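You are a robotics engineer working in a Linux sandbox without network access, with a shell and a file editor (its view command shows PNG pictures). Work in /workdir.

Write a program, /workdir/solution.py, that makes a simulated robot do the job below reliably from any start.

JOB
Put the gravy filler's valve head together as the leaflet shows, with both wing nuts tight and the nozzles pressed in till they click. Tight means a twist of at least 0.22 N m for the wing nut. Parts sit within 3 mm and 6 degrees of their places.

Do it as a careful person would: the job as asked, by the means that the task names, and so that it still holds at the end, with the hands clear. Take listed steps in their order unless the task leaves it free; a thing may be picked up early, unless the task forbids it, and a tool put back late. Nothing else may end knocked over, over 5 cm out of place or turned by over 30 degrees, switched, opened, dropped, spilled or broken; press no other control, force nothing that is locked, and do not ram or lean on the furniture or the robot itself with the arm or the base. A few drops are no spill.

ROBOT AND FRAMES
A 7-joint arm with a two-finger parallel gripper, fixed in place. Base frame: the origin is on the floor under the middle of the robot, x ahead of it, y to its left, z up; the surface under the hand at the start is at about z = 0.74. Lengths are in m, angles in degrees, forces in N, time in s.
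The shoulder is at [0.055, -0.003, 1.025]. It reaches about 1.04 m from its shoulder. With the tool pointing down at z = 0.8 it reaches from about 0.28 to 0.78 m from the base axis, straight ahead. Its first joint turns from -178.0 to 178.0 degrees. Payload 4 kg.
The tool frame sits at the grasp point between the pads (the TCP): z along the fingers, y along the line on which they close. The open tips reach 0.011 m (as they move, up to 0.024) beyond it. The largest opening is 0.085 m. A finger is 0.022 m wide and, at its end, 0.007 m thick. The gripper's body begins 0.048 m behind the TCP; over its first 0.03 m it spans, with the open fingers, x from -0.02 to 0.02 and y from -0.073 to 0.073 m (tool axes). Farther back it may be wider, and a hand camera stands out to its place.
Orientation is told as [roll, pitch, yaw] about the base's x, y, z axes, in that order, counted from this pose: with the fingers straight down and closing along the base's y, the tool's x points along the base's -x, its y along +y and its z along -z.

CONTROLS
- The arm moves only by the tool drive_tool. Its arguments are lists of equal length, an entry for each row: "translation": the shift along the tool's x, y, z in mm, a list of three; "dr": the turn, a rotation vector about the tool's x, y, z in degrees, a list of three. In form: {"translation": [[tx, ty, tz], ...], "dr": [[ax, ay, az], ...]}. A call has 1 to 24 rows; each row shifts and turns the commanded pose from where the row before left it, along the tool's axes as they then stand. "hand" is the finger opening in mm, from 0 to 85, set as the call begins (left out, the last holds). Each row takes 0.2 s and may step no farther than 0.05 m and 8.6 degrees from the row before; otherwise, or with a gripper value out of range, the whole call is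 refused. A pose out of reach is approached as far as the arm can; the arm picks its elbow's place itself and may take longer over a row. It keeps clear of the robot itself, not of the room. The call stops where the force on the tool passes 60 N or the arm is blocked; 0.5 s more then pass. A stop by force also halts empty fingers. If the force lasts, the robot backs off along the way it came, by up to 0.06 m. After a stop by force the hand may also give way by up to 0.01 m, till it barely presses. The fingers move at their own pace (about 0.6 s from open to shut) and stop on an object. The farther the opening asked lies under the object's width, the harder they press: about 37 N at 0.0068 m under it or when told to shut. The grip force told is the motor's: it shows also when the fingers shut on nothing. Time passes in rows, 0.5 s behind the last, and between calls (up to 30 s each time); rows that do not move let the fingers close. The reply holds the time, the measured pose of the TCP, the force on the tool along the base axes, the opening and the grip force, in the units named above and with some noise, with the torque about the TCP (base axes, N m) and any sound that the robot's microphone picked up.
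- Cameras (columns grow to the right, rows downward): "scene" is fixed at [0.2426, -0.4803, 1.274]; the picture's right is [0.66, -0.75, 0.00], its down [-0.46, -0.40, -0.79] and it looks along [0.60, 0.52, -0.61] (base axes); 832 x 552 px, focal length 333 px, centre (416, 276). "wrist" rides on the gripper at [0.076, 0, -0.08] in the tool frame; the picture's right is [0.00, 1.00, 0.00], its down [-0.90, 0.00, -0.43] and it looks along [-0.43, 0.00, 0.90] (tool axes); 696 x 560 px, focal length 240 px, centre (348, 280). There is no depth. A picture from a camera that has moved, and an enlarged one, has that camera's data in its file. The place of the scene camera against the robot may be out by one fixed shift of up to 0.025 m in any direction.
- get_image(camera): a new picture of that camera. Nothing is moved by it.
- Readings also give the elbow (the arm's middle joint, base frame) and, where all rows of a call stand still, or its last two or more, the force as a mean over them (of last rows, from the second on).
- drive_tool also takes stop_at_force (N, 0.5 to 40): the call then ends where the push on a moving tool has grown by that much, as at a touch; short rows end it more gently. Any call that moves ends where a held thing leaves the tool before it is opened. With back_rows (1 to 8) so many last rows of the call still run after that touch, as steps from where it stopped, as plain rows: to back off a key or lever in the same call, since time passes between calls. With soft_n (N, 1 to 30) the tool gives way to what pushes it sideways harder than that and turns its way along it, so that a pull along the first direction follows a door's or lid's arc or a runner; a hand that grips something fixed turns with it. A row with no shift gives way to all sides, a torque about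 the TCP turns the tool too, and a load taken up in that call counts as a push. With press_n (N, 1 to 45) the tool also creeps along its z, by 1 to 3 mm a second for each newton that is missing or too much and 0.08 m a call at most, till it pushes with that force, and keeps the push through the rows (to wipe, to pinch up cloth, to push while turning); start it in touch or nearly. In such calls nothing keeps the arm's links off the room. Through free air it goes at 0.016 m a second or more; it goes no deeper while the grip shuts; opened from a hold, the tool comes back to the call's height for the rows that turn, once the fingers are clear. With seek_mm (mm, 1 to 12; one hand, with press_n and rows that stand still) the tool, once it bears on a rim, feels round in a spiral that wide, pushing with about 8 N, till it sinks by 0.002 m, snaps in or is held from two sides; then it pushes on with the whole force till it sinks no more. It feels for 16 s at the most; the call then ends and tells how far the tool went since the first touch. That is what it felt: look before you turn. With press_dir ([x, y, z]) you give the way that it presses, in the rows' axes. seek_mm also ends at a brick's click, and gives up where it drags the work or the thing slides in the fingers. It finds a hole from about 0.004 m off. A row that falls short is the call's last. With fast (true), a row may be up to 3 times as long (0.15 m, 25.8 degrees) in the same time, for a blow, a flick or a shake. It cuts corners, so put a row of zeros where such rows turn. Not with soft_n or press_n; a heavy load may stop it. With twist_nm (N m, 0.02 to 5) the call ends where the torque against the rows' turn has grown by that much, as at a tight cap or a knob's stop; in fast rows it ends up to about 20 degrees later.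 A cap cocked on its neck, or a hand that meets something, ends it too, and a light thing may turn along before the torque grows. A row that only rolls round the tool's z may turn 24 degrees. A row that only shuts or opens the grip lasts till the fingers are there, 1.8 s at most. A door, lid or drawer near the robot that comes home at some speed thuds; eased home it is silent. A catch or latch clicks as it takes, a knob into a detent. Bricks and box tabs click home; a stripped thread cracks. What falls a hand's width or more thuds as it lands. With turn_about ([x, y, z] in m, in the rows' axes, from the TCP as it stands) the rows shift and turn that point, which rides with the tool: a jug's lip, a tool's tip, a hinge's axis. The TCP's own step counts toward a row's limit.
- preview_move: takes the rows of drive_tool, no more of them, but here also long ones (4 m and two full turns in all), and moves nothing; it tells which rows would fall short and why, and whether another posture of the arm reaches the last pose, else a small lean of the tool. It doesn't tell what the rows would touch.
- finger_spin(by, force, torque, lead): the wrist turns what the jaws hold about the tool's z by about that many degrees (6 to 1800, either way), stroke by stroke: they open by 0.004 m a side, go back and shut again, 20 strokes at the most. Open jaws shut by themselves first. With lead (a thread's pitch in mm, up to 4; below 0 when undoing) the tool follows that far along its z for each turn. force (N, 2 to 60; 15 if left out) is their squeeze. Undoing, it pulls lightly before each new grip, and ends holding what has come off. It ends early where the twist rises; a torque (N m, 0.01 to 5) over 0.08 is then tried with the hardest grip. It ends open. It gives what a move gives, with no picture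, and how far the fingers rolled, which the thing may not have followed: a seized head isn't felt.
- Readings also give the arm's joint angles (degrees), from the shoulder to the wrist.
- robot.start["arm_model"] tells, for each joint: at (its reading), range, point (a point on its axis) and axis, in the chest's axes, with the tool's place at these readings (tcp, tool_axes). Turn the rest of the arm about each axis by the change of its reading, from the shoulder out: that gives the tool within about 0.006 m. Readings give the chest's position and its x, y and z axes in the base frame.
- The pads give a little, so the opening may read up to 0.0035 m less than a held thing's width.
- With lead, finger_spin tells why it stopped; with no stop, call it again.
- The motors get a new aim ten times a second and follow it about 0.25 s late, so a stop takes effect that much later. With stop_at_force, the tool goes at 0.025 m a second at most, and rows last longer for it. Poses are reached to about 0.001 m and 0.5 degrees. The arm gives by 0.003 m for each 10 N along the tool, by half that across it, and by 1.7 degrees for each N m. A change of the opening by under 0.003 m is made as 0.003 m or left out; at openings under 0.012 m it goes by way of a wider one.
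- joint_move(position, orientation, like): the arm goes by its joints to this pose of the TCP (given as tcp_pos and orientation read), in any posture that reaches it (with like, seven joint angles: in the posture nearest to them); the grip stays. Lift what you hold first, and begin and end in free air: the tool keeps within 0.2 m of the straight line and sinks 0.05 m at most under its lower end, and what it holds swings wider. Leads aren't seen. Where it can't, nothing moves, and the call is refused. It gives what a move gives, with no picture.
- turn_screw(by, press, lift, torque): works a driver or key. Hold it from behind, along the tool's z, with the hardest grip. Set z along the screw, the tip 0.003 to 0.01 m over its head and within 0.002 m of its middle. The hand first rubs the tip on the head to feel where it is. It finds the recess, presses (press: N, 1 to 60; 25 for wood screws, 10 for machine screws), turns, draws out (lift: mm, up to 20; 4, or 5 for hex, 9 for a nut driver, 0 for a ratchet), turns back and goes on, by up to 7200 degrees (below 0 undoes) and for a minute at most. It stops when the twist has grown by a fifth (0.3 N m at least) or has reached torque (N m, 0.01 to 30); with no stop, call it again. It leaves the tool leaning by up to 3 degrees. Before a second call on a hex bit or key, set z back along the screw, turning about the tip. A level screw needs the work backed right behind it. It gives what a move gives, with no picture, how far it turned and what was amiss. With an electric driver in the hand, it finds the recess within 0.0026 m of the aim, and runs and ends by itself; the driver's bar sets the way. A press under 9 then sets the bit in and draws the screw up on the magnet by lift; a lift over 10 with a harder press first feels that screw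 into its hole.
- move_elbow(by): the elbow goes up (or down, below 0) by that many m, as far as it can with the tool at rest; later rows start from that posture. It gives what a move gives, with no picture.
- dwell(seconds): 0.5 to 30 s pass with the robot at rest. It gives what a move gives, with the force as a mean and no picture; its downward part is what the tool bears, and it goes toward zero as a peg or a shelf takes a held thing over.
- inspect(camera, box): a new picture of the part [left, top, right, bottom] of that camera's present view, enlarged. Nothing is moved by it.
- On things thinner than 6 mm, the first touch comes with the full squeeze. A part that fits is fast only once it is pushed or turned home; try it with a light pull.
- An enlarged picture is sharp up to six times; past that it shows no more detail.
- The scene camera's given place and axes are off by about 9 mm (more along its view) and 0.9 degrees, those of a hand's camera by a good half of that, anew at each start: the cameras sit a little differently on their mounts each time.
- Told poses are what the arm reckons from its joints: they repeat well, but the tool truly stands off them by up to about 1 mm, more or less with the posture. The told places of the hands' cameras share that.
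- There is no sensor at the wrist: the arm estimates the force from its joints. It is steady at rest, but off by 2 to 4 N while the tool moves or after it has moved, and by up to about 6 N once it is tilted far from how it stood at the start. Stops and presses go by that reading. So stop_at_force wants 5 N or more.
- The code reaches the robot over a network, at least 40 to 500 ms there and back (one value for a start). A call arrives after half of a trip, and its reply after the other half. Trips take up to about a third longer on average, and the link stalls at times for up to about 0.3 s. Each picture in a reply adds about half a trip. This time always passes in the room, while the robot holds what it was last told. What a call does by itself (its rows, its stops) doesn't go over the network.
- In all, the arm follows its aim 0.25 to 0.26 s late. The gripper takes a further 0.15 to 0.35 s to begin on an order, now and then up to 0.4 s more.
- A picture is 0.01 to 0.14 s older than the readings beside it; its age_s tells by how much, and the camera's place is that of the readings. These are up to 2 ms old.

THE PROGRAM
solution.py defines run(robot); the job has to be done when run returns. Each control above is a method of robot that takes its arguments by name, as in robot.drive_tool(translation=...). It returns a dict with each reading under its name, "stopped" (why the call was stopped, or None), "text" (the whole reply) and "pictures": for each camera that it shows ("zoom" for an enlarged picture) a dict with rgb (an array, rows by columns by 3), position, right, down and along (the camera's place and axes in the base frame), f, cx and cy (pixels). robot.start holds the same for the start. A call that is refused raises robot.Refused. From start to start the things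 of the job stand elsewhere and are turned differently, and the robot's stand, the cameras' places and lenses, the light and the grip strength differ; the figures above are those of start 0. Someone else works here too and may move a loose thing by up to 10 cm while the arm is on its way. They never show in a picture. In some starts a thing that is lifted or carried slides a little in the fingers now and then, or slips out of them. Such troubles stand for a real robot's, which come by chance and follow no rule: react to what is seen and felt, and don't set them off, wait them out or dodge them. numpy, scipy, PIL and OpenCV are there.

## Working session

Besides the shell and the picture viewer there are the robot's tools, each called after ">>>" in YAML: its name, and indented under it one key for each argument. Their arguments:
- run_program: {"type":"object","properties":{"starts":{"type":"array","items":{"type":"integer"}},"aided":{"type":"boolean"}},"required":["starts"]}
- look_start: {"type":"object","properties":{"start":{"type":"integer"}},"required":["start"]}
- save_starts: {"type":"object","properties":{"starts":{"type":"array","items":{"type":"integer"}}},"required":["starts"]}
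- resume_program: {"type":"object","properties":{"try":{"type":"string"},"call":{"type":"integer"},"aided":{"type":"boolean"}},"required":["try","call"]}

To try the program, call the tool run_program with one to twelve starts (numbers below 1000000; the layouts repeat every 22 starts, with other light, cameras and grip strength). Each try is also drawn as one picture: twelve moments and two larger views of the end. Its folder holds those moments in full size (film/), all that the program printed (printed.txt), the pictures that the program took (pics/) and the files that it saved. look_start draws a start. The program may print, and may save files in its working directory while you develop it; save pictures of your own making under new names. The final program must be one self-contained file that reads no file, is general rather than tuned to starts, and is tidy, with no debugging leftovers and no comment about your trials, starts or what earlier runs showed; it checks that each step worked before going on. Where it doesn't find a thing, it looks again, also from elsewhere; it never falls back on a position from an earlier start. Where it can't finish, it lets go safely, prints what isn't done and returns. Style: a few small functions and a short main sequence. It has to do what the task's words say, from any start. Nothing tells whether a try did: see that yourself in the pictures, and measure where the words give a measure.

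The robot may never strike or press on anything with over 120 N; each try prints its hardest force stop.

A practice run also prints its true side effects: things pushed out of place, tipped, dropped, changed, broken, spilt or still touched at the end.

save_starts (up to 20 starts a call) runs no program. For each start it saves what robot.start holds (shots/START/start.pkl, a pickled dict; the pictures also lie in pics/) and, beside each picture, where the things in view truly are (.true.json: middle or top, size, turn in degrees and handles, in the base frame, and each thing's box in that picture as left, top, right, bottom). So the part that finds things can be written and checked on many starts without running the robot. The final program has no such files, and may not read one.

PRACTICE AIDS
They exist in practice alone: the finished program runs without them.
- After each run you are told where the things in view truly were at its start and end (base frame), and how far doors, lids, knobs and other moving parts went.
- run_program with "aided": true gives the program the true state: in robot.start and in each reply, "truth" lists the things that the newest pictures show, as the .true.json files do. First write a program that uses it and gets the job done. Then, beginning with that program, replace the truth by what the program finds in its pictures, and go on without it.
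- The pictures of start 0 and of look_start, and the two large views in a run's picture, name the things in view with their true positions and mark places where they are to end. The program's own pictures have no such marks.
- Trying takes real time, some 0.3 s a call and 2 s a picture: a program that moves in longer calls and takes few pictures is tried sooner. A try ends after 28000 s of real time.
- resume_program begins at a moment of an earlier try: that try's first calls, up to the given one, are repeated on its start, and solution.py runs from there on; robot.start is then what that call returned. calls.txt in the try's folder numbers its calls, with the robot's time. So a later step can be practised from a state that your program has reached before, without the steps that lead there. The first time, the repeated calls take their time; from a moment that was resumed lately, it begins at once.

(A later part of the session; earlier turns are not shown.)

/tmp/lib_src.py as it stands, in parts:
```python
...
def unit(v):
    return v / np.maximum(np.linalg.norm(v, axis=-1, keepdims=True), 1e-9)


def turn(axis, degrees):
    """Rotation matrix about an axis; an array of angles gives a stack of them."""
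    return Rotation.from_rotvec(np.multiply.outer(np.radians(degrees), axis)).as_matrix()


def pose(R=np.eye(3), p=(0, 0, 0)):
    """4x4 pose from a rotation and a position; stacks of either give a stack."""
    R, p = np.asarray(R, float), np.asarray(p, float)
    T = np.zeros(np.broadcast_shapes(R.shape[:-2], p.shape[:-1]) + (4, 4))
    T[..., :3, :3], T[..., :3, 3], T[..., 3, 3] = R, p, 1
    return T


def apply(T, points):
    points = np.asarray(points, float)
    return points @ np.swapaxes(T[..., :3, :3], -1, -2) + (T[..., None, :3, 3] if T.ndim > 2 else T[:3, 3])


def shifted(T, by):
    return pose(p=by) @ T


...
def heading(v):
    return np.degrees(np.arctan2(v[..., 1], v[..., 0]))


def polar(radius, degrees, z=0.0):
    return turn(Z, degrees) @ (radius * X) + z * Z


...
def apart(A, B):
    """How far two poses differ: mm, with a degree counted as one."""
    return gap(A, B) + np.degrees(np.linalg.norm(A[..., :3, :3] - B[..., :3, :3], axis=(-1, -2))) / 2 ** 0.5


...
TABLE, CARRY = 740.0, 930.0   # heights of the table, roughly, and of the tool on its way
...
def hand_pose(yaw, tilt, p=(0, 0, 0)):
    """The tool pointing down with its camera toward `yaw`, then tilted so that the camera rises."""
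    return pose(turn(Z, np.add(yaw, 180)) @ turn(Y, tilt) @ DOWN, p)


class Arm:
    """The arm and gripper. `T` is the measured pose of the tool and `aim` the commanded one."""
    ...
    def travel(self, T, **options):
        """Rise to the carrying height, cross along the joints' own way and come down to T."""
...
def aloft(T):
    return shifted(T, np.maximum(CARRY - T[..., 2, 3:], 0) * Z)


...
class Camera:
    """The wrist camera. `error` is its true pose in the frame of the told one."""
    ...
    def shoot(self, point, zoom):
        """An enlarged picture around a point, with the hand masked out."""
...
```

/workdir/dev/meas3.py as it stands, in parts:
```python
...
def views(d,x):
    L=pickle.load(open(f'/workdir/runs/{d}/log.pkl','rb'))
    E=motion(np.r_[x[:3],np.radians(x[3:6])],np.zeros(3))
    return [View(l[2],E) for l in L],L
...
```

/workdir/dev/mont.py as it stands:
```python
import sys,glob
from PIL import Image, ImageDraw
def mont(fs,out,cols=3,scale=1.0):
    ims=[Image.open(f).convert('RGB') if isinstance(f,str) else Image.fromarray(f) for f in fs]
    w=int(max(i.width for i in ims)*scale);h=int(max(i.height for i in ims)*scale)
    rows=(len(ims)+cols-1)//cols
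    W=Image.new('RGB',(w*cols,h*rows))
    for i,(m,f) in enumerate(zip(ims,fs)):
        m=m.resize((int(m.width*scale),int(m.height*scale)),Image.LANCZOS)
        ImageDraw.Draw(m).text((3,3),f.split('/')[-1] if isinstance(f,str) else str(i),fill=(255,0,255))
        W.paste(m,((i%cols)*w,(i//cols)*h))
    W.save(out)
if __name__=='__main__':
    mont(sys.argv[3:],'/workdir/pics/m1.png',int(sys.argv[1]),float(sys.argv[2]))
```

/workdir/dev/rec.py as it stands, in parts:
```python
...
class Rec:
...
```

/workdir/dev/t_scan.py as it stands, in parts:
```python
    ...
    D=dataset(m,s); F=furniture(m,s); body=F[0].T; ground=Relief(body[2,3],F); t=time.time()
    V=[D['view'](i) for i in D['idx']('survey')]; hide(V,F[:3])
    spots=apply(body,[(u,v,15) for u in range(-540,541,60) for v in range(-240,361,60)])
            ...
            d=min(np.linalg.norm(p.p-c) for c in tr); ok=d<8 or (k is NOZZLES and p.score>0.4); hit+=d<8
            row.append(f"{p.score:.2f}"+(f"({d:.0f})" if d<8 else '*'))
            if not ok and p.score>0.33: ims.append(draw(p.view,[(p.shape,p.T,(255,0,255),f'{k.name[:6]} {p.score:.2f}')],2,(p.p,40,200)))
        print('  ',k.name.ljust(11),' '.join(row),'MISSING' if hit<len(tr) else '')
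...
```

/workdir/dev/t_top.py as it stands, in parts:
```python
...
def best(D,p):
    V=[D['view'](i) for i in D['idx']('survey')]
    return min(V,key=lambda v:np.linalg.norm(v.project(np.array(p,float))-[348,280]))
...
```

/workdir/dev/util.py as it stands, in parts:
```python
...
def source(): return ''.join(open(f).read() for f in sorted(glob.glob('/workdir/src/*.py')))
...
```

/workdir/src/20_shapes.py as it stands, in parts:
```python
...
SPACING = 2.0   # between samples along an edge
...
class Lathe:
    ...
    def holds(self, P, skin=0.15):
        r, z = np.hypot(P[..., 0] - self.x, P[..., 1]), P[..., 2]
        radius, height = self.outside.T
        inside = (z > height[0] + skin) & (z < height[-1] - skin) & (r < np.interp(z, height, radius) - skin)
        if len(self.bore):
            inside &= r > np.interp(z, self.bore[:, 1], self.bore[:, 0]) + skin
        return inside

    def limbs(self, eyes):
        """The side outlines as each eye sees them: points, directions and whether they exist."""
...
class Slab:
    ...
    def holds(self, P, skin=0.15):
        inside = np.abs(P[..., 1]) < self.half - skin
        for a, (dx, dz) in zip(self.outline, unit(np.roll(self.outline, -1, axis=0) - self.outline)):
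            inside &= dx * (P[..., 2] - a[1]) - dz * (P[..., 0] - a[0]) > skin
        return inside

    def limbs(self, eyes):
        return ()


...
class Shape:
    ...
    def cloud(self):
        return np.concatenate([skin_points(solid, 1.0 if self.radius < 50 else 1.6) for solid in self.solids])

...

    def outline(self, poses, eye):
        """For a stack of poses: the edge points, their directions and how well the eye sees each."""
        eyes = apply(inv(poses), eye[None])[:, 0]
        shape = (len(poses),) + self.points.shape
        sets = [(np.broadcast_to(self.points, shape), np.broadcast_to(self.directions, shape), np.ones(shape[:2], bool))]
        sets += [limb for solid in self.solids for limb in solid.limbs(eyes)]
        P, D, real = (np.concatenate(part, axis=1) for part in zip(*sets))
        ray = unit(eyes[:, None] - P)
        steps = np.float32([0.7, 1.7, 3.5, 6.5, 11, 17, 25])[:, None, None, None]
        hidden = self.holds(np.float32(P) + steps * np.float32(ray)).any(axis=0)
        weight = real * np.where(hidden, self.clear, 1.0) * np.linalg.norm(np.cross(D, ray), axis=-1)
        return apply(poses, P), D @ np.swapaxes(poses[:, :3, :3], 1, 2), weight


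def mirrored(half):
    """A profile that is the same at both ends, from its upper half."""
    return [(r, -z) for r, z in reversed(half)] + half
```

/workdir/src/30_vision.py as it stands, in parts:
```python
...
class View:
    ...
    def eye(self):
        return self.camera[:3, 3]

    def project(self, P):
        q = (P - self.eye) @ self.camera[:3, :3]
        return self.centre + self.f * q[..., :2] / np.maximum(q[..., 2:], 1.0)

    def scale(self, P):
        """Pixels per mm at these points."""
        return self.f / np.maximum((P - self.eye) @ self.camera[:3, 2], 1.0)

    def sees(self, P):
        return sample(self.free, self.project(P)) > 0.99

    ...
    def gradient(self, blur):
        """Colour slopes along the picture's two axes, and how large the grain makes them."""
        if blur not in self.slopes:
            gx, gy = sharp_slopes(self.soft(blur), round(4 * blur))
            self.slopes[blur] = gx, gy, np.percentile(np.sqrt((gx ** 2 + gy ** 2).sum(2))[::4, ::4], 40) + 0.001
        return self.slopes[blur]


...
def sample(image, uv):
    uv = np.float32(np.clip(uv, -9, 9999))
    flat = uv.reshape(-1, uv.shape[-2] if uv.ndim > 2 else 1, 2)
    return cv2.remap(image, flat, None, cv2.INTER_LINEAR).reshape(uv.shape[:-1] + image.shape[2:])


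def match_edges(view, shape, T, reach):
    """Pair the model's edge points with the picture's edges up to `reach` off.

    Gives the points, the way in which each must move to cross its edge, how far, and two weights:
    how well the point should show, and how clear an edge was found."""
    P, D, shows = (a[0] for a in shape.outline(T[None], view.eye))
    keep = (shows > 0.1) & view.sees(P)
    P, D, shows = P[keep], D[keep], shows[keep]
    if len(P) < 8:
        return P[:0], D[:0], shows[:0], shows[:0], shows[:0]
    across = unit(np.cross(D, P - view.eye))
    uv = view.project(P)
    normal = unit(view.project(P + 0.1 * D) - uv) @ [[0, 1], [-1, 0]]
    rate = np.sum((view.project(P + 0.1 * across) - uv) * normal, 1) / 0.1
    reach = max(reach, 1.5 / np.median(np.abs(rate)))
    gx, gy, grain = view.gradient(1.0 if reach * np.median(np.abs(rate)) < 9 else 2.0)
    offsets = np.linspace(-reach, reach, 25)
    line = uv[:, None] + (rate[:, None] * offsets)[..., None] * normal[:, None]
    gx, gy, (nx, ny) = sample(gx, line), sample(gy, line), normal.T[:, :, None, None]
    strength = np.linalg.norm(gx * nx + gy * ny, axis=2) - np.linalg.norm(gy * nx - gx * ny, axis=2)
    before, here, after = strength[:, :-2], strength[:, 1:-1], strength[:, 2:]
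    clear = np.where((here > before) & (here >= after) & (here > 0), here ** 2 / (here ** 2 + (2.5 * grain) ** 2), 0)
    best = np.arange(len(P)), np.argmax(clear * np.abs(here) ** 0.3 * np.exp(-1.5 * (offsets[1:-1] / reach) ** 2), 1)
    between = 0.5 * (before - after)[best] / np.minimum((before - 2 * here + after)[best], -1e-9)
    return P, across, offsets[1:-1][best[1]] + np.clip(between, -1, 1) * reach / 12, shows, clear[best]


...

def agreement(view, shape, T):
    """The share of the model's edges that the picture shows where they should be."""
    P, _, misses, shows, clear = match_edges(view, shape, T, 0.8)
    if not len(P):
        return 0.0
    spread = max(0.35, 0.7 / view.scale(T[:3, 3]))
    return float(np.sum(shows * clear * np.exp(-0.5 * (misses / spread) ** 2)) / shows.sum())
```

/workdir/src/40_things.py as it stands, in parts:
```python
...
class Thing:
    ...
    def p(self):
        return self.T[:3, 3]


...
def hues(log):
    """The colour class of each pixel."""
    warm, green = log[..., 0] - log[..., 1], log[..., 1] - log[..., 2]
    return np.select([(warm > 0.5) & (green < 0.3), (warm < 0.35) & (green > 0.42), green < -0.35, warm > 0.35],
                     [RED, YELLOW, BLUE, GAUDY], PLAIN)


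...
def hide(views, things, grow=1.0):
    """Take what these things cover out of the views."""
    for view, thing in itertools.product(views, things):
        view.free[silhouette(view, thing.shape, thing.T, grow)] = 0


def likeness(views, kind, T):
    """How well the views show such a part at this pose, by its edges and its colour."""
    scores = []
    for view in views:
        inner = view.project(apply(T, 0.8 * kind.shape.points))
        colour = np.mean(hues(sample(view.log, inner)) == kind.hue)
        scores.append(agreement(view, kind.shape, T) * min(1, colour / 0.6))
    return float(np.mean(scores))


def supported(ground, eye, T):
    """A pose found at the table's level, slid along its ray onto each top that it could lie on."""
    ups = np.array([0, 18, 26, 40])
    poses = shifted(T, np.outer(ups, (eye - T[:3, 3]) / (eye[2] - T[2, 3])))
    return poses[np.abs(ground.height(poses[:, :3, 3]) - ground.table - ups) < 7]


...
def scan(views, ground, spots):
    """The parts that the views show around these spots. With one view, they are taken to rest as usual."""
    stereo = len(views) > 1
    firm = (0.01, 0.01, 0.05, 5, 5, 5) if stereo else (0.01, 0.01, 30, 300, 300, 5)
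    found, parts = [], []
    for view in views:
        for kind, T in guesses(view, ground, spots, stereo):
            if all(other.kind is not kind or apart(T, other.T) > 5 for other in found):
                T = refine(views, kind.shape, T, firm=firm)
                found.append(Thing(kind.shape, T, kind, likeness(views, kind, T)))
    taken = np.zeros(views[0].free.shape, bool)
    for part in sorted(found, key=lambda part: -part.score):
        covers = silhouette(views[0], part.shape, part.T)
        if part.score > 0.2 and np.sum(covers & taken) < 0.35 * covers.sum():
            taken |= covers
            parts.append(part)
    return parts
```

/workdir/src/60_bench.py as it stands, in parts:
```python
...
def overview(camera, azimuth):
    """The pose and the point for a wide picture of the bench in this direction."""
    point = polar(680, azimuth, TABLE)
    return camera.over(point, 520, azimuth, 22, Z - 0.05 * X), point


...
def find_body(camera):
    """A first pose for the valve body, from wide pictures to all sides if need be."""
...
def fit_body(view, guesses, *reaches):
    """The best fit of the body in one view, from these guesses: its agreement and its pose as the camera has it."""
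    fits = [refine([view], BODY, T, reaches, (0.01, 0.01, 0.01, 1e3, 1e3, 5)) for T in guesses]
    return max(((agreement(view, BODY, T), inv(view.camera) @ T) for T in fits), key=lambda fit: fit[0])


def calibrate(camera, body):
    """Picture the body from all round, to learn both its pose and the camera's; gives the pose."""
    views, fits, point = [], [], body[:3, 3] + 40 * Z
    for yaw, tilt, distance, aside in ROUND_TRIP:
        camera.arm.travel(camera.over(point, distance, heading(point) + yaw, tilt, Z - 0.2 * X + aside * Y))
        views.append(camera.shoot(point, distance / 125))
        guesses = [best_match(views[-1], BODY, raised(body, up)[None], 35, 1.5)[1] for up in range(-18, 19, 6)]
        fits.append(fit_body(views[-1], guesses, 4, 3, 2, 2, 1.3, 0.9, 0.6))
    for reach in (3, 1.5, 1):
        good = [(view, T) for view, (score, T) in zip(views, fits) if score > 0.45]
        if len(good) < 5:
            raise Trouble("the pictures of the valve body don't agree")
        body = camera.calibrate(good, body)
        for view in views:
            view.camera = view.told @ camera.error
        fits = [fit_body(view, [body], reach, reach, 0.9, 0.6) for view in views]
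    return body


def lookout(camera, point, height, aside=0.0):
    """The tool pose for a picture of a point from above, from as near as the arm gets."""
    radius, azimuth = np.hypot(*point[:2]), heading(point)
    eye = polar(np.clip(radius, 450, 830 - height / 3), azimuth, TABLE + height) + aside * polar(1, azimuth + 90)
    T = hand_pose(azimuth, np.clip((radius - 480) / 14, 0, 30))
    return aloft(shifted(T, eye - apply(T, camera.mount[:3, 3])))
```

View /workdir/pics/m1.png

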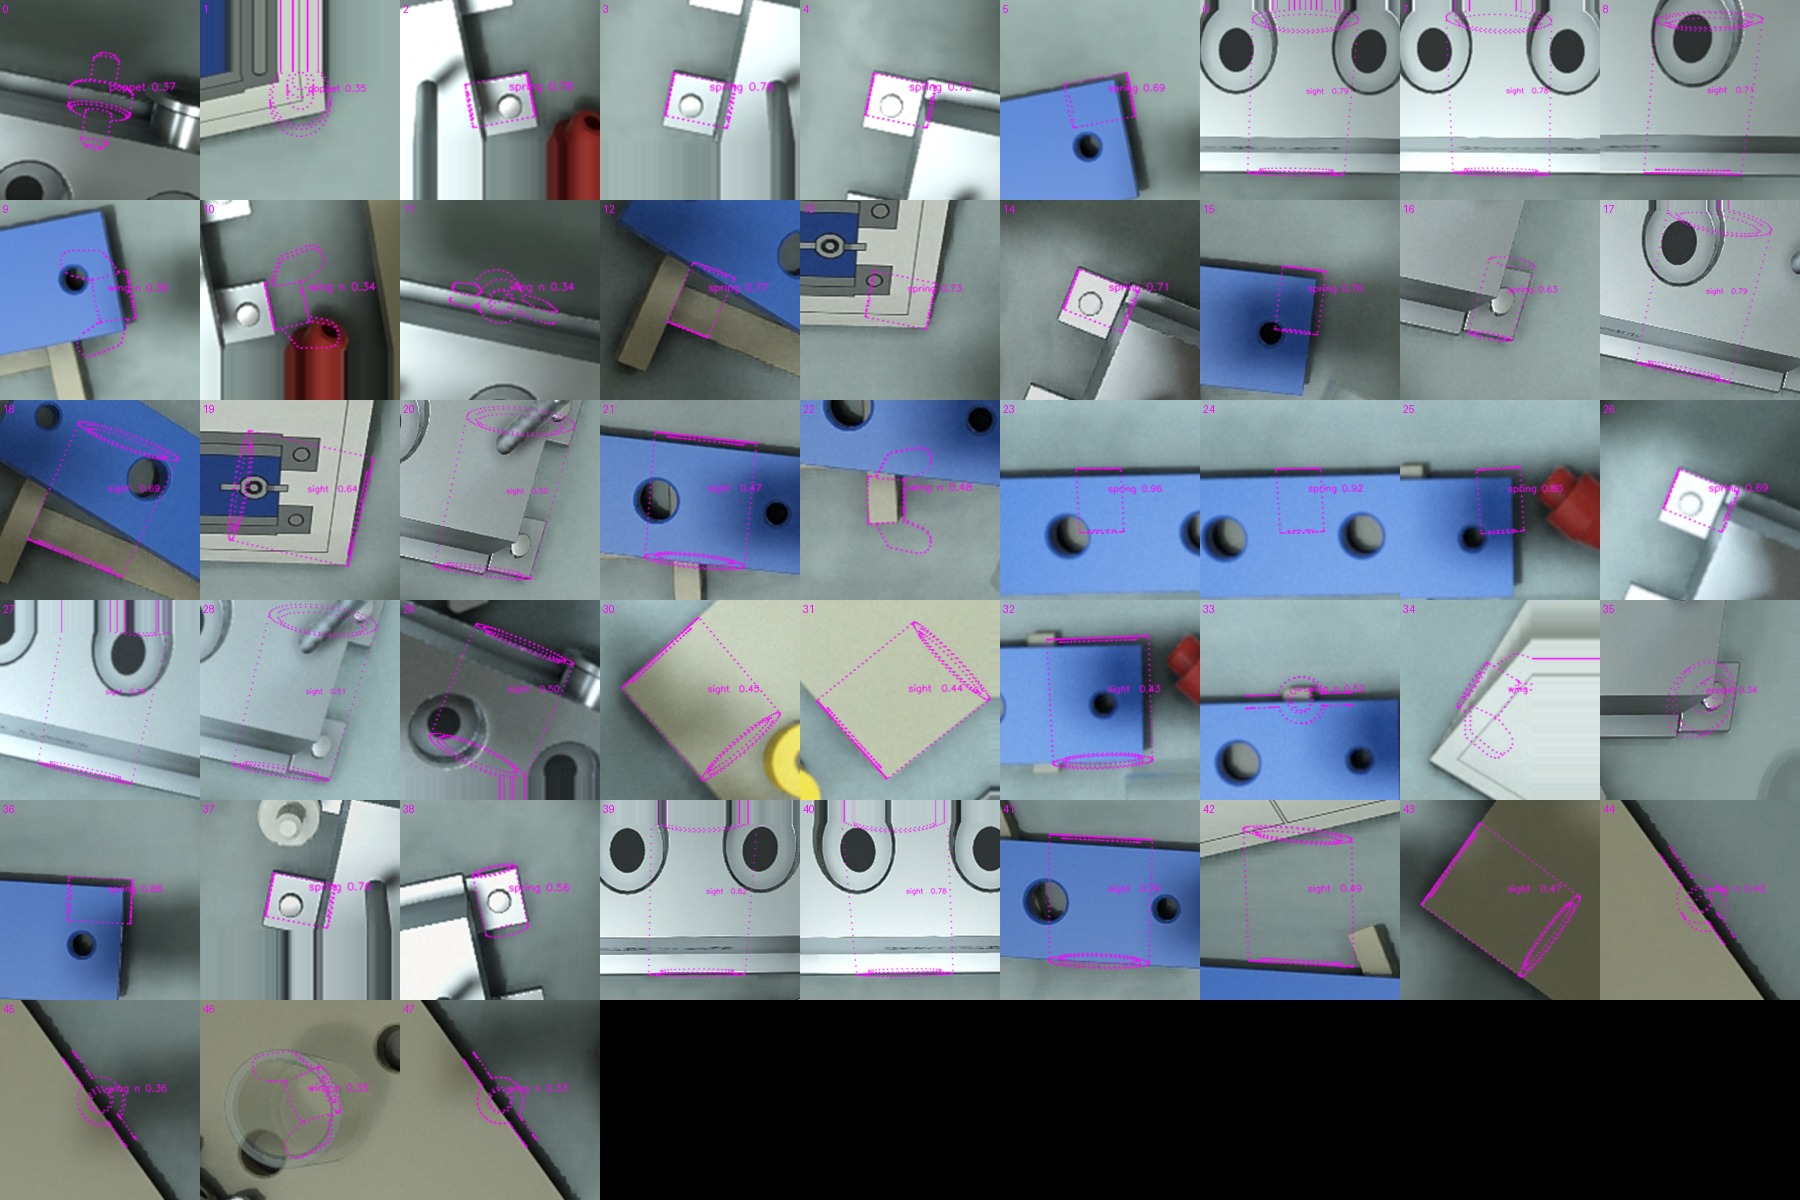

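```bash
cd /workdir && python3 - <<'E'
s=open('src/20_shapes.py').read()
a=s.index('    def outline(self'); b=s.index('def mirrored')
s=s[:a]+'''    def outline(self, poses, eye):
        """For a stack of poses: the edge points, their directions and how well the eye sees each."""
        eyes = apply(inv(poses), eye[None])[:, 0]
        shape = (len(poses),) + self.points.shape
        sets = [(np.broadcast_to(self.points, shape), np.broadcast_to(self.directions, shape), np.ones(shape[:2], bool))]
        sets += [limb for solid in self.solids for limb in solid.limbs(eyes)]
        P, D, real = (np.concatenate(part, axis=1) for part in zip(*sets))
        ray = unit(eyes[:, None] - P)
        steps = np.float32([0.7, 1.7, 3.5, 6.5, 11, 17, 25])[:, None, None, None]
        hidden = self.holds(np.float32(P) + steps * np.float32(ray)).any(axis=0)
        shows = real * np.where(hidden, self.clear, 1.0) * np.linalg.norm(np.cross(D, ray), axis=-1)
        side = unit(np.cross(eyes, [0.6, 0.7, 0.4]))
        across = ray @ np.stack([side, np.cross(eyes, side) / np.linalg.norm(eyes, axis=1)[:, None]], -1)
        shows /= np.maximum(crowding(across * np.linalg.norm(eyes, axis=1)[:, None, None] / SPACING, shows), 1)
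        return apply(poses, P), D @ np.swapaxes(poses[:, :3, :3], 1, 2), shows


def crowding(xy, weights):
    """For stacks of points, the sum of the weights in the unit square that each lies in."""
    keys = np.floor(xy) @ (1, 1e4) + 1e8 * np.arange(len(xy))[:, None]
    square = np.unique(keys.ravel(), return_inverse=True)[1]
    return np.bincount(square, weights.ravel())[square].reshape(weights.shape)


'''+s[b:]
open('src/20_shapes.py','w').write(s)

s=open('src/30_vision.py').read()
s=s.replace('''    how well the point should show, and how clear an edge was found."""
    P, D, shows = (a[0] for a in shape.outline(T[None], view.eye))
    keep = (shows > 0.1) & view.sees(P)
    P, D, shows = P[keep], D[keep], shows[keep]
    if len(P) < 8:
        return P[:0], D[:0], shows[:0], shows[:0], shows[:0]
''','''    how well the point should show, and how clear an edge was found."""
    P, D, shows = (a[0] for a in shape.outline(T[None], view.eye))
    P, D, shows = P[shows > 0.03], D[shows > 0.03], shows[shows > 0.03]
''')
s=s.replace('''    between = 0.5 * (before - after)[best] / np.minimum((before - 2 * here + after)[best], -1e-9)
    return P, across, offsets[1:-1][best[1]] + np.clip(between, -1, 1) * reach / 12, shows, clear[best]
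''','''    finer = 0.5 * (before - after)[best] / np.minimum((before - 2 * here + after)[best], -1e-9)
    return P, across, offsets[1:-1][best[1]] + np.clip(finer, -1, 1) * reach / 12, shows, clear[best] * view.sees(P)
''')
a=s.index('def agreement')
s=s[:a]+'''def agreement(view, shape, T, unseen=0.0):
    """The share of the model's edges that the picture shows; those out of sight count against it by `unseen`."""
    P, _, misses, shows, clear = match_edges(view, shape, T, 0.8)
    spread = max(0.35, 0.7 / view.scale(T[:3, 3]))
    found = np.sum(shows * clear * np.exp(-0.5 * (misses / spread) ** 2))
    return float(found / (np.sum(shows * np.where(view.sees(P), 1, unseen)) + 1e-6))
'''
open('src/30_vision.py','w').write(s)

s=open('src/40_things.py').read()
a=s.index('def likeness'); b=s.index('def supported')
s=s[:a]+'''def hide_edges(views, things):
    """Take the edges of these things out of the views."""
    for view, thing in itertools.product(views, things):
        P, D, shows = (a[0] for a in thing.shape.outline(thing.T[None], view.eye))
        dashes = view.project(np.stack([P - SPACING / 2 * D, P + SPACING / 2 * D], 1)[shows > 0.03])
        cv2.polylines(view.free, np.int32(dashes.round()), False, 0, round(2.2 * view.scale(thing.p)))


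def likeness(views, kind, T):
    """How well the views show such a part at this pose, by its edges, its colour and its texture."""
    scores = []
    for view in views:
        inner = view.project(apply(T, 0.85 * kind.shape.cloud[::7]))
        colour = np.mean(hues(sample(view.log, inner)) == kind.hue)
        gx, gy, _ = view.gradient(1.0)
        busy = np.mean(np.hypot(sample(gx, inner), sample(gy, inner))[:, 1] * view.scale(T[:3, 3]) > 0.06)
        scores.append((agreement(view, kind.shape, T, 0.6) * min(1, colour / 0.6), busy))
    likeness.busy = np.mean(scores, 0)[1]
    return float(np.mean(scores, 0)[0])


'''+s[b:]
s=s.replace('''                found.append(Thing(kind.shape, T, kind, likeness(views, kind, T)))
''','''                found.append(Thing(kind.shape, T, kind, likeness(views, kind, T)))
                found[-1].busy = likeness.busy
''')
open('src/40_things.py','w').write(s)
s=open('dev/t_scan.py').read()
s=s.replace("hide(V,F[:3])","hide(V,F[:3]); hide_edges(V,F[3:])").replace('''row.append(f"{p.score:.2f}"+''','''row.append(f"{p.score:.2f}/{p.busy:.1f}"+''').replace('p.score>0.33','p.score>0.3')
open('dev/t_scan.py','w').write(s)
E
python3 dev/t_scan.py 0 1 2 3 4 5 > /tmp/a.txt & python3 dev/t_scan.py 8 9 10 11 12 14 > /tmp/b.txt; wait; cat /tmp/a.txt /tmp/b.txt
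```

```text
start 0 18 s
   valve seat  0.68/0.4(1) 0.63/0.4(0) 0.33/0.2(8) 
   poppet      0.65/0.3(0) 0.58/0.2(1) 0.51/0.4(1) 0.25/0.4* 0.24/0.3* 0.21/0.5* 
   spring      0.67/0.8(1) 0.55/0.9(1) 0.54/0.9(1) 0.37/0.0* 0.37/0.0* 0.33/0.6* 
   sight tube  0.52/0.0(0) 0.52/0.1(1) 0.33/0.0* 0.24/0.1* 0.22/0.1* 0.22/0.0* MISSING
   wing nut    0.56/0.4(1) 0.50/0.7(1) 0.29/0.3* 0.27/0.1* 0.26/0.0* 0.26/0.5* 
   nozzle      0.67/0.3* 0.65/0.2(1) 0.44/0.3* 
start 1 15 s
   valve seat  0.78/0.3(0) 0.73/0.3(1) 0.63/0.4(1) 
   poppet      0.57/0.3(1) 0.57/0.3(1) 0.41/0.3(2) 0.25/0.4* 0.24/0.2* 
   spring      0.62/0.8(2) 0.61/0.8(1) 0.52/0.8(1) 0.36/0.3* 0.33/0.1* 0.29/0.3* 
   sight tube  0.64/0.2(1) 0.40/0.0(1) 0.35/0.1(1) 0.31/0.0* 0.25/0.4* 0.22/0.0* 
   wing nut    0.62/0.4(1) 0.52/0.5* 0.28/0.3* 0.26/0.6* 0.25/0.1* 0.20/0.3* MISSING
   nozzle      0.72/0.3* 0.72/0.3(1) 0.62/0.3* 
start 2 14 s
   valve seat  0.68/0.3(1) 0.66/0.4(2) 0.59/0.3(1) 
   poppet      0.56/0.3(2) 0.52/0.2(1) 0.49/0.2(1) 0.25/0.3* 0.23/0.4* 0.20/0.2* 
   spring      0.65/0.8(2) 0.53/0.8(2) 0.44/0.8(2) 0.37/0.2* 0.35/0.2* 0.34/0.2* 
   sight tube  0.38/0.0(1) 0.28/0.0(1) 0.23/0.0* 0.21/0.0* MISSING
   wing nut    0.62/0.5(1) 0.43/0.5(5) 0.27/0.3* 0.25/0.4* 0.25/0.2* 0.24/0.7* 
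   nozzle      0.62/0.3* 0.60/0.3(1) 0.58/0.3* 
start 3 17 s
   valve seat  0.77/0.4(1) 0.74/0.3(1) 0.65/0.3(1) 
   poppet      0.66/0.3(0) 0.61/0.1(0) 0.55/0.4(4) 
   spring      0.73/0.8(1) 0.64/0.9(1) 0.60/0.9(1) 0.36/0.5* 0.35/0.0* 0.34/0.3* 
   sight tube  0.57/0.1(1) 0.34/0.0(2) 0.25/0.4* 0.25/0.0* 0.23/0.2* 0.23/0.0* MISSING
   wing nut    0.61/0.5(1) 0.37/0.6(4) 0.26/0.5* 0.25/0.1* 0.24/0.4* 0.24/0.4* 
   nozzle      0.71/0.2(1) 0.70/0.2* 0.39/0.2* 
start 4 14 s
   valve seat  0.72/0.3(0) 0.67/0.3(0) 0.55/0.1(1) 
   poppet      0.61/0.3(1) 0.58/0.2(1) 0.51/0.1(1) 0.21/0.5* 0.21/0.3* 
   spring      0.71/0.9(0) 0.59/0.8(1) 0.48/1.0(1) 0.37/0.0* 0.35/0.5* 0.30/0.4* 
   sight tube  0.35/0.0(0) 0.26/0.0(1) 0.24/0.0(6) 0.20/0.0* 
   wing nut    0.62/0.5(1) 0.40/0.3(1) 0.29/0.4* 0.26/0.4* 0.23/0.4* 0.22/0.1* 
   nozzle      0.68/0.3* 0.67/0.2(1) 0.65/0.1* 
start 5 14 s
   valve seat  0.68/0.3(1) 0.64/0.4(1) 0.61/0.4(1) 
   poppet      0.58/0.2(0) 0.56/0.3(1) 0.56/0.3(1) 0.24/0.4* 0.22/0.3* 
   spring      0.70/0.9(1) 0.64/0.8(1) 0.58/0.8(1) 0.41/0.4* 0.27/0.6* 0.22/0.1* 
   sight tube  0.41/0.0(2) 0.37/0.0(1) 0.35/0.0(1) 0.28/0.1* 
   wing nut    0.63/0.6(1) 0.56/0.4(1) 
   nozzle      0.60/0.2* 0.59/0.3* MISSING
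start 8 12 s
   valve seat  0.61/0.4(2) 0.59/0.1(1) 0.45/0.2(1) 
   poppet      0.59/0.2(1) 0.57/0.3(1) 0.55/0.3(1) 0.22/0.3* 
   spring      0.67/0.9(1) 0.64/0.9(1) 0.55/0.9(1) 0.41/0.5* 0.32/0.3* 0.30/0.3* 
   sight tube  0.61/0.2(1) 0.52/0.1(1) 0.38/0.2* 0.37/0.0(1) 0.22/0.0* 0.22/0.1* 
   wing nut    0.57/0.4(2) 0.25/0.4* 0.25/0.3* 0.23/0.5* 0.20/0.5* MISSING
   nozzle      0.69/0.2(1) 0.67/0.2(1) 0.59/0.4* 
start 9 14 s
   valve seat  0.69/0.2(1) 0.66/0.1(1) 0.61/0.3(1) 
   poppet      0.68/0.2(1) 0.67/0.3(1) 0.63/0.2(1) 0.33/0.6* 
   spring      0.68/0.9(1) 0.67/0.9(1) 0.50/0.5(3) 0.33/0.7* 0.27/0.3* 0.27/0.3* 
   sight tube  0.50/0.0(1) 0.47/0.0(1) 0.41/0.0(1) 0.26/0.2* 0.22/0.1* 
   wing nut    0.68/0.5(1) 0.53/0.4(1) 0.24/0.3* 0.24/0.3* 0.23/0.2* 0.22/0.1* 
   nozzle      0.75/0.2* 0.70/0.1(1) 0.70/0.2* 
start 10 14 s
   valve seat  0.72/0.3(1) 0.65/0.3(1) 0.62/0.4(2) 
   poppet      0.59/0.2(2) 0.54/0.2(1) 0.28/0.5* 0.22/0.3* 0.20/0.4* MISSING
   spring      0.73/0.9(2) 0.52/0.7(2) 0.48/0.3* 0.48/0.0* 0.36/0.6(5) 0.35/0.6* 
   sight tube  0.41/0.0(2) 0.26/0.0(1) 0.22/0.0(1) 0.22/0.3* 0.21/0.1* 0.21/0.1* 
   wing nut    0.36/0.5(3) 0.27/0.3* 0.23/0.5* 0.21/0.3* 0.20/0.5* MISSING
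   nozzle      0.66/0.2* 0.62/0.2(2) 0.61/0.2* 
start 11 18 s
   valve seat  0.71/0.3(1) 0.67/0.4(1) 0.32/0.4* MISSING
   poppet      0.55/0.3(0) 0.53/0.3(1) 0.52/0.5(0) 0.22/0.3* 
   spring      0.67/0.9(1) 0.66/0.9(0) 0.62/0.8(1) 0.46/0.7* 0.35/0.0* 0.32/0.0* 
   sight tube  0.60/0.0(2) 0.56/0.1(0) 0.45/0.0(1) 0.24/0.1* 0.24/0.1* 0.23/0.4* 
   wing nut    0.68/0.5(1) 0.29/0.4* 0.27/0.4* 0.27/0.5* 0.25/0.2* 0.23/0.4* MISSING
   nozzle      0.73/0.1* 0.69/0.3* 0.60/0.4(1) 
start 12 14 s
   valve seat  0.72/0.1(1) 0.69/0.4(0) 0.56/0.3(0) 
   poppet      0.62/0.2(1) 0.45/0.3(0) 0.30/0.4* 0.24/0.3* 0.24/0.3* 0.23/0.3* MISSING
   spring      0.62/0.9(0) 0.60/0.9(0) 0.38/0.8(2) 0.36/0.0* 0.34/0.0* 0.31/0.1* 
   sight tube  0.37/0.0(0) 0.33/0.0(1) 0.23/0.4* 0.22/0.2* 0.22/0.0* 0.21/0.3* MISSING
   wing nut    0.65/0.7(1) 0.58/0.4(1) 0.26/0.4* 0.25/0.0* 0.21/0.4* 0.21/0.6* 
   nozzle      0.67/0.3* 0.65/0.3* 0.61/0.4(1) 
start 14 18 s
   valve seat  0.65/0.4(0) 0.62/0.2(0) 0.61/0.3(1) 
   poppet      0.64/0.2(1) 0.62/0.3(0) 0.51/0.2(0) 
   spring      0.63/0.9(1) 0.60/0.8(1) 0.53/0.9(1) 0.42/0.0* 0.36/0.2* 0.35/0.3* 
   sight tube  0.57/0.0(0) 0.40/0.0(1) 0.36/0.0(0) 0.24/0.0* 0.23/0.0* 0.21/0.1* 
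   wing nut    0.64/0.6(1) 0.47/0.3(1) 0.25/0.3* 0.24/0.4* 
   nozzle      0.70/0.3* 0.61/0.3* 0.43/0.3(4) 
```

View /workdir/pics/m1.png

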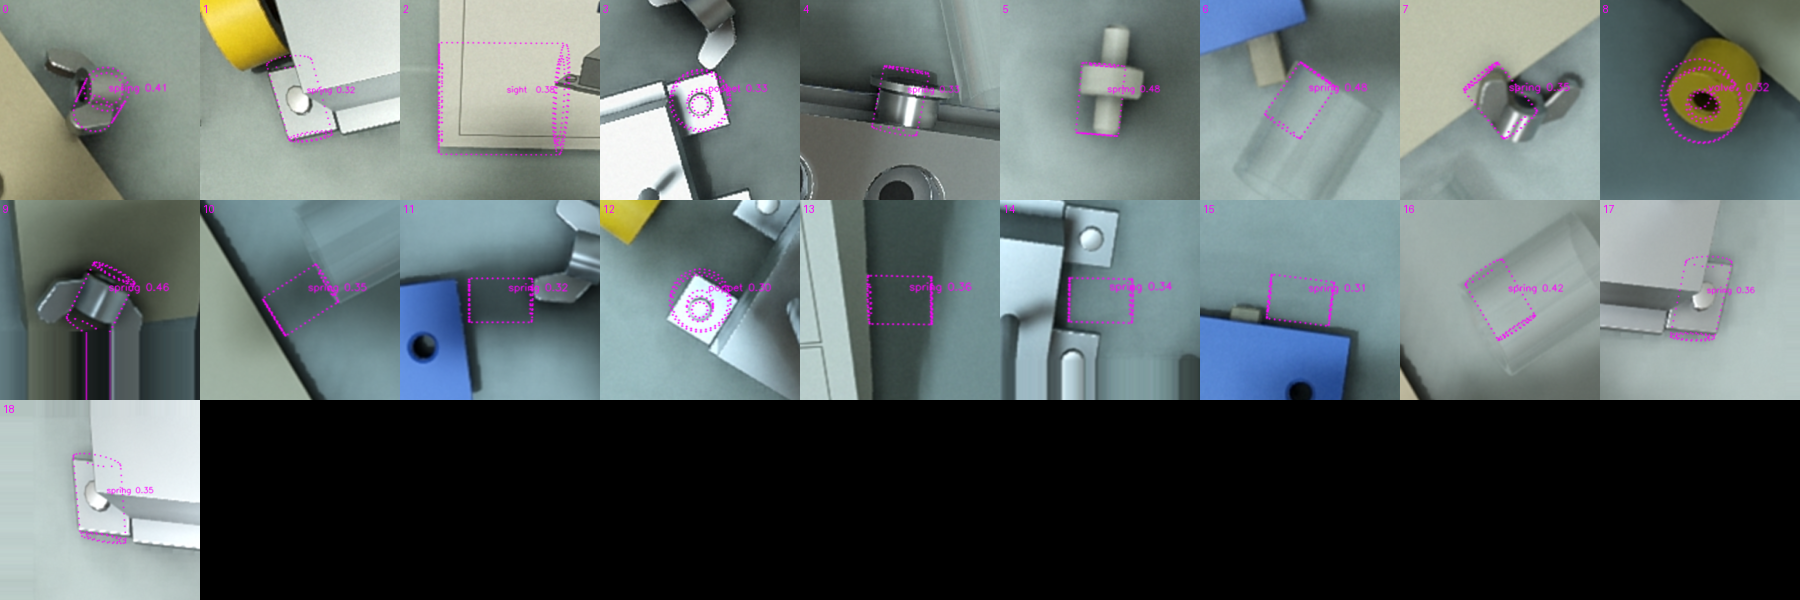

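```bash
cd /workdir && python3 - <<'E'
s=open('src/60_bench.py').read()
a=s.index('def lookout')
s=s[:a]+'''def picture(camera, point, height, detail, aside=0.0):
    """A picture of a point from as nearly above as the arm gets, with `detail` pixels to the mm."""
    radius, azimuth = np.hypot(*point[:2]), heading(point)
    eye = polar(np.clip(radius, 450, 830 - height / 3), azimuth, TABLE + height) + aside * polar(1, azimuth + 90)
    T = hand_pose(azimuth, np.clip((radius - 480) / 14, 0, 30))
    camera.arm.travel(aloft(shifted(T, eye - apply(T, camera.mount[:3, 3]))), hand=85)
    return camera.shoot(point, detail / camera.whole.f * np.linalg.norm(eye - point))
'''
open('src/60_bench.py','w').write(s)
s=open('src/60_bench.py').read()
s=s.replace('''        fits = [fit_body(view, [body], reach, reach, 0.9, 0.6) for view in views]
    return body
''','''        fits = [fit_body(view, [body], reach, reach, 0.9, 0.6) for view in views]
    return body if body[:3, 1] @ body[:3, 3] > 0 else body @ pose(turn(Z, 180))
''')
open('src/60_bench.py','w').write(s)
E
cat > solution.py <<'E'
import sys; sys.path.insert(0,'/workdir/dev')
from util import source
from rec import Rec
import pickle
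exec(source())
def run(robot):
    arm=Arm(Rec(robot)); cam=Camera(arm); log=[]; tag=['find']; errs=[]; truth={}
    def addtruth(r):
        for t in r.get('truth') or []: truth[(t['name'],tuple(np.round(t['centre'],3)))]=t
    addtruth(robot.start)
    ov=cam.view
    def view(p,w):
        log.append((tag[0],{**p,'rgb':cv2.imencode('.png',np.asarray(p['rgb']))[1]},w,arm.T)); return ov(p,w)
    cam.view=view
    oi=arm.robot.inspect
    def insp(**k):
        r=oi(**k); addtruth(r); errs.append(np.r_[arm.T[:3,3]-arm.aim[:3,3],apart(arm.T,arm.aim),arm.reply['joint angles'][2]]); return r
    arm.robot.inspect=insp
    body=find_body(cam); tag[0]='cal'; body=calibrate(cam,body); az=heading(body[:3,3])
    tag[0]='over'; T,p=overview(cam,az); arm.travel(T); cam.shoot(p,1)
    for i,u in enumerate(range(-475,476,190)):
        for v in (-190,-30,130,290)[::1 if i%2 else -1]:
            p=apply(body,[u,v,15]); tag[0]=('survey',p); picture(cam,p,380,2.0)
    parts=[t for t in truth.values() if t['name'] in('valve seat','poppet','spring','sight tube','wing nut','nozzle','head cover')]
    for t in sorted(parts,key=lambda t:heading(np.array(t['centre']))):
        p=1000*np.array(t['centre']); tag[0]=('close',t['name'],p)
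        for s in (-65,65): picture(cam,p,290,3.0 if t['name']!='head cover' else 2.0,s)
    pickle.dump(dict(log=log,truth=list(truth.values()),error=cam.error,mount=cam.mount,body=body),open('data.pkl','wb'))
    E=np.array(errs); print('err',E[:,3].max().round(1),'j3',abs(E[:,4]).max(),'body',body[:3,3].round(1),heading(body[:3,0]).round(2),len(parts))
E
df -h /workdir | tail -1; du -sh runs
```

```text
/dev/vda        252G  2.7G   79G   4% /
1.2G	runs
```

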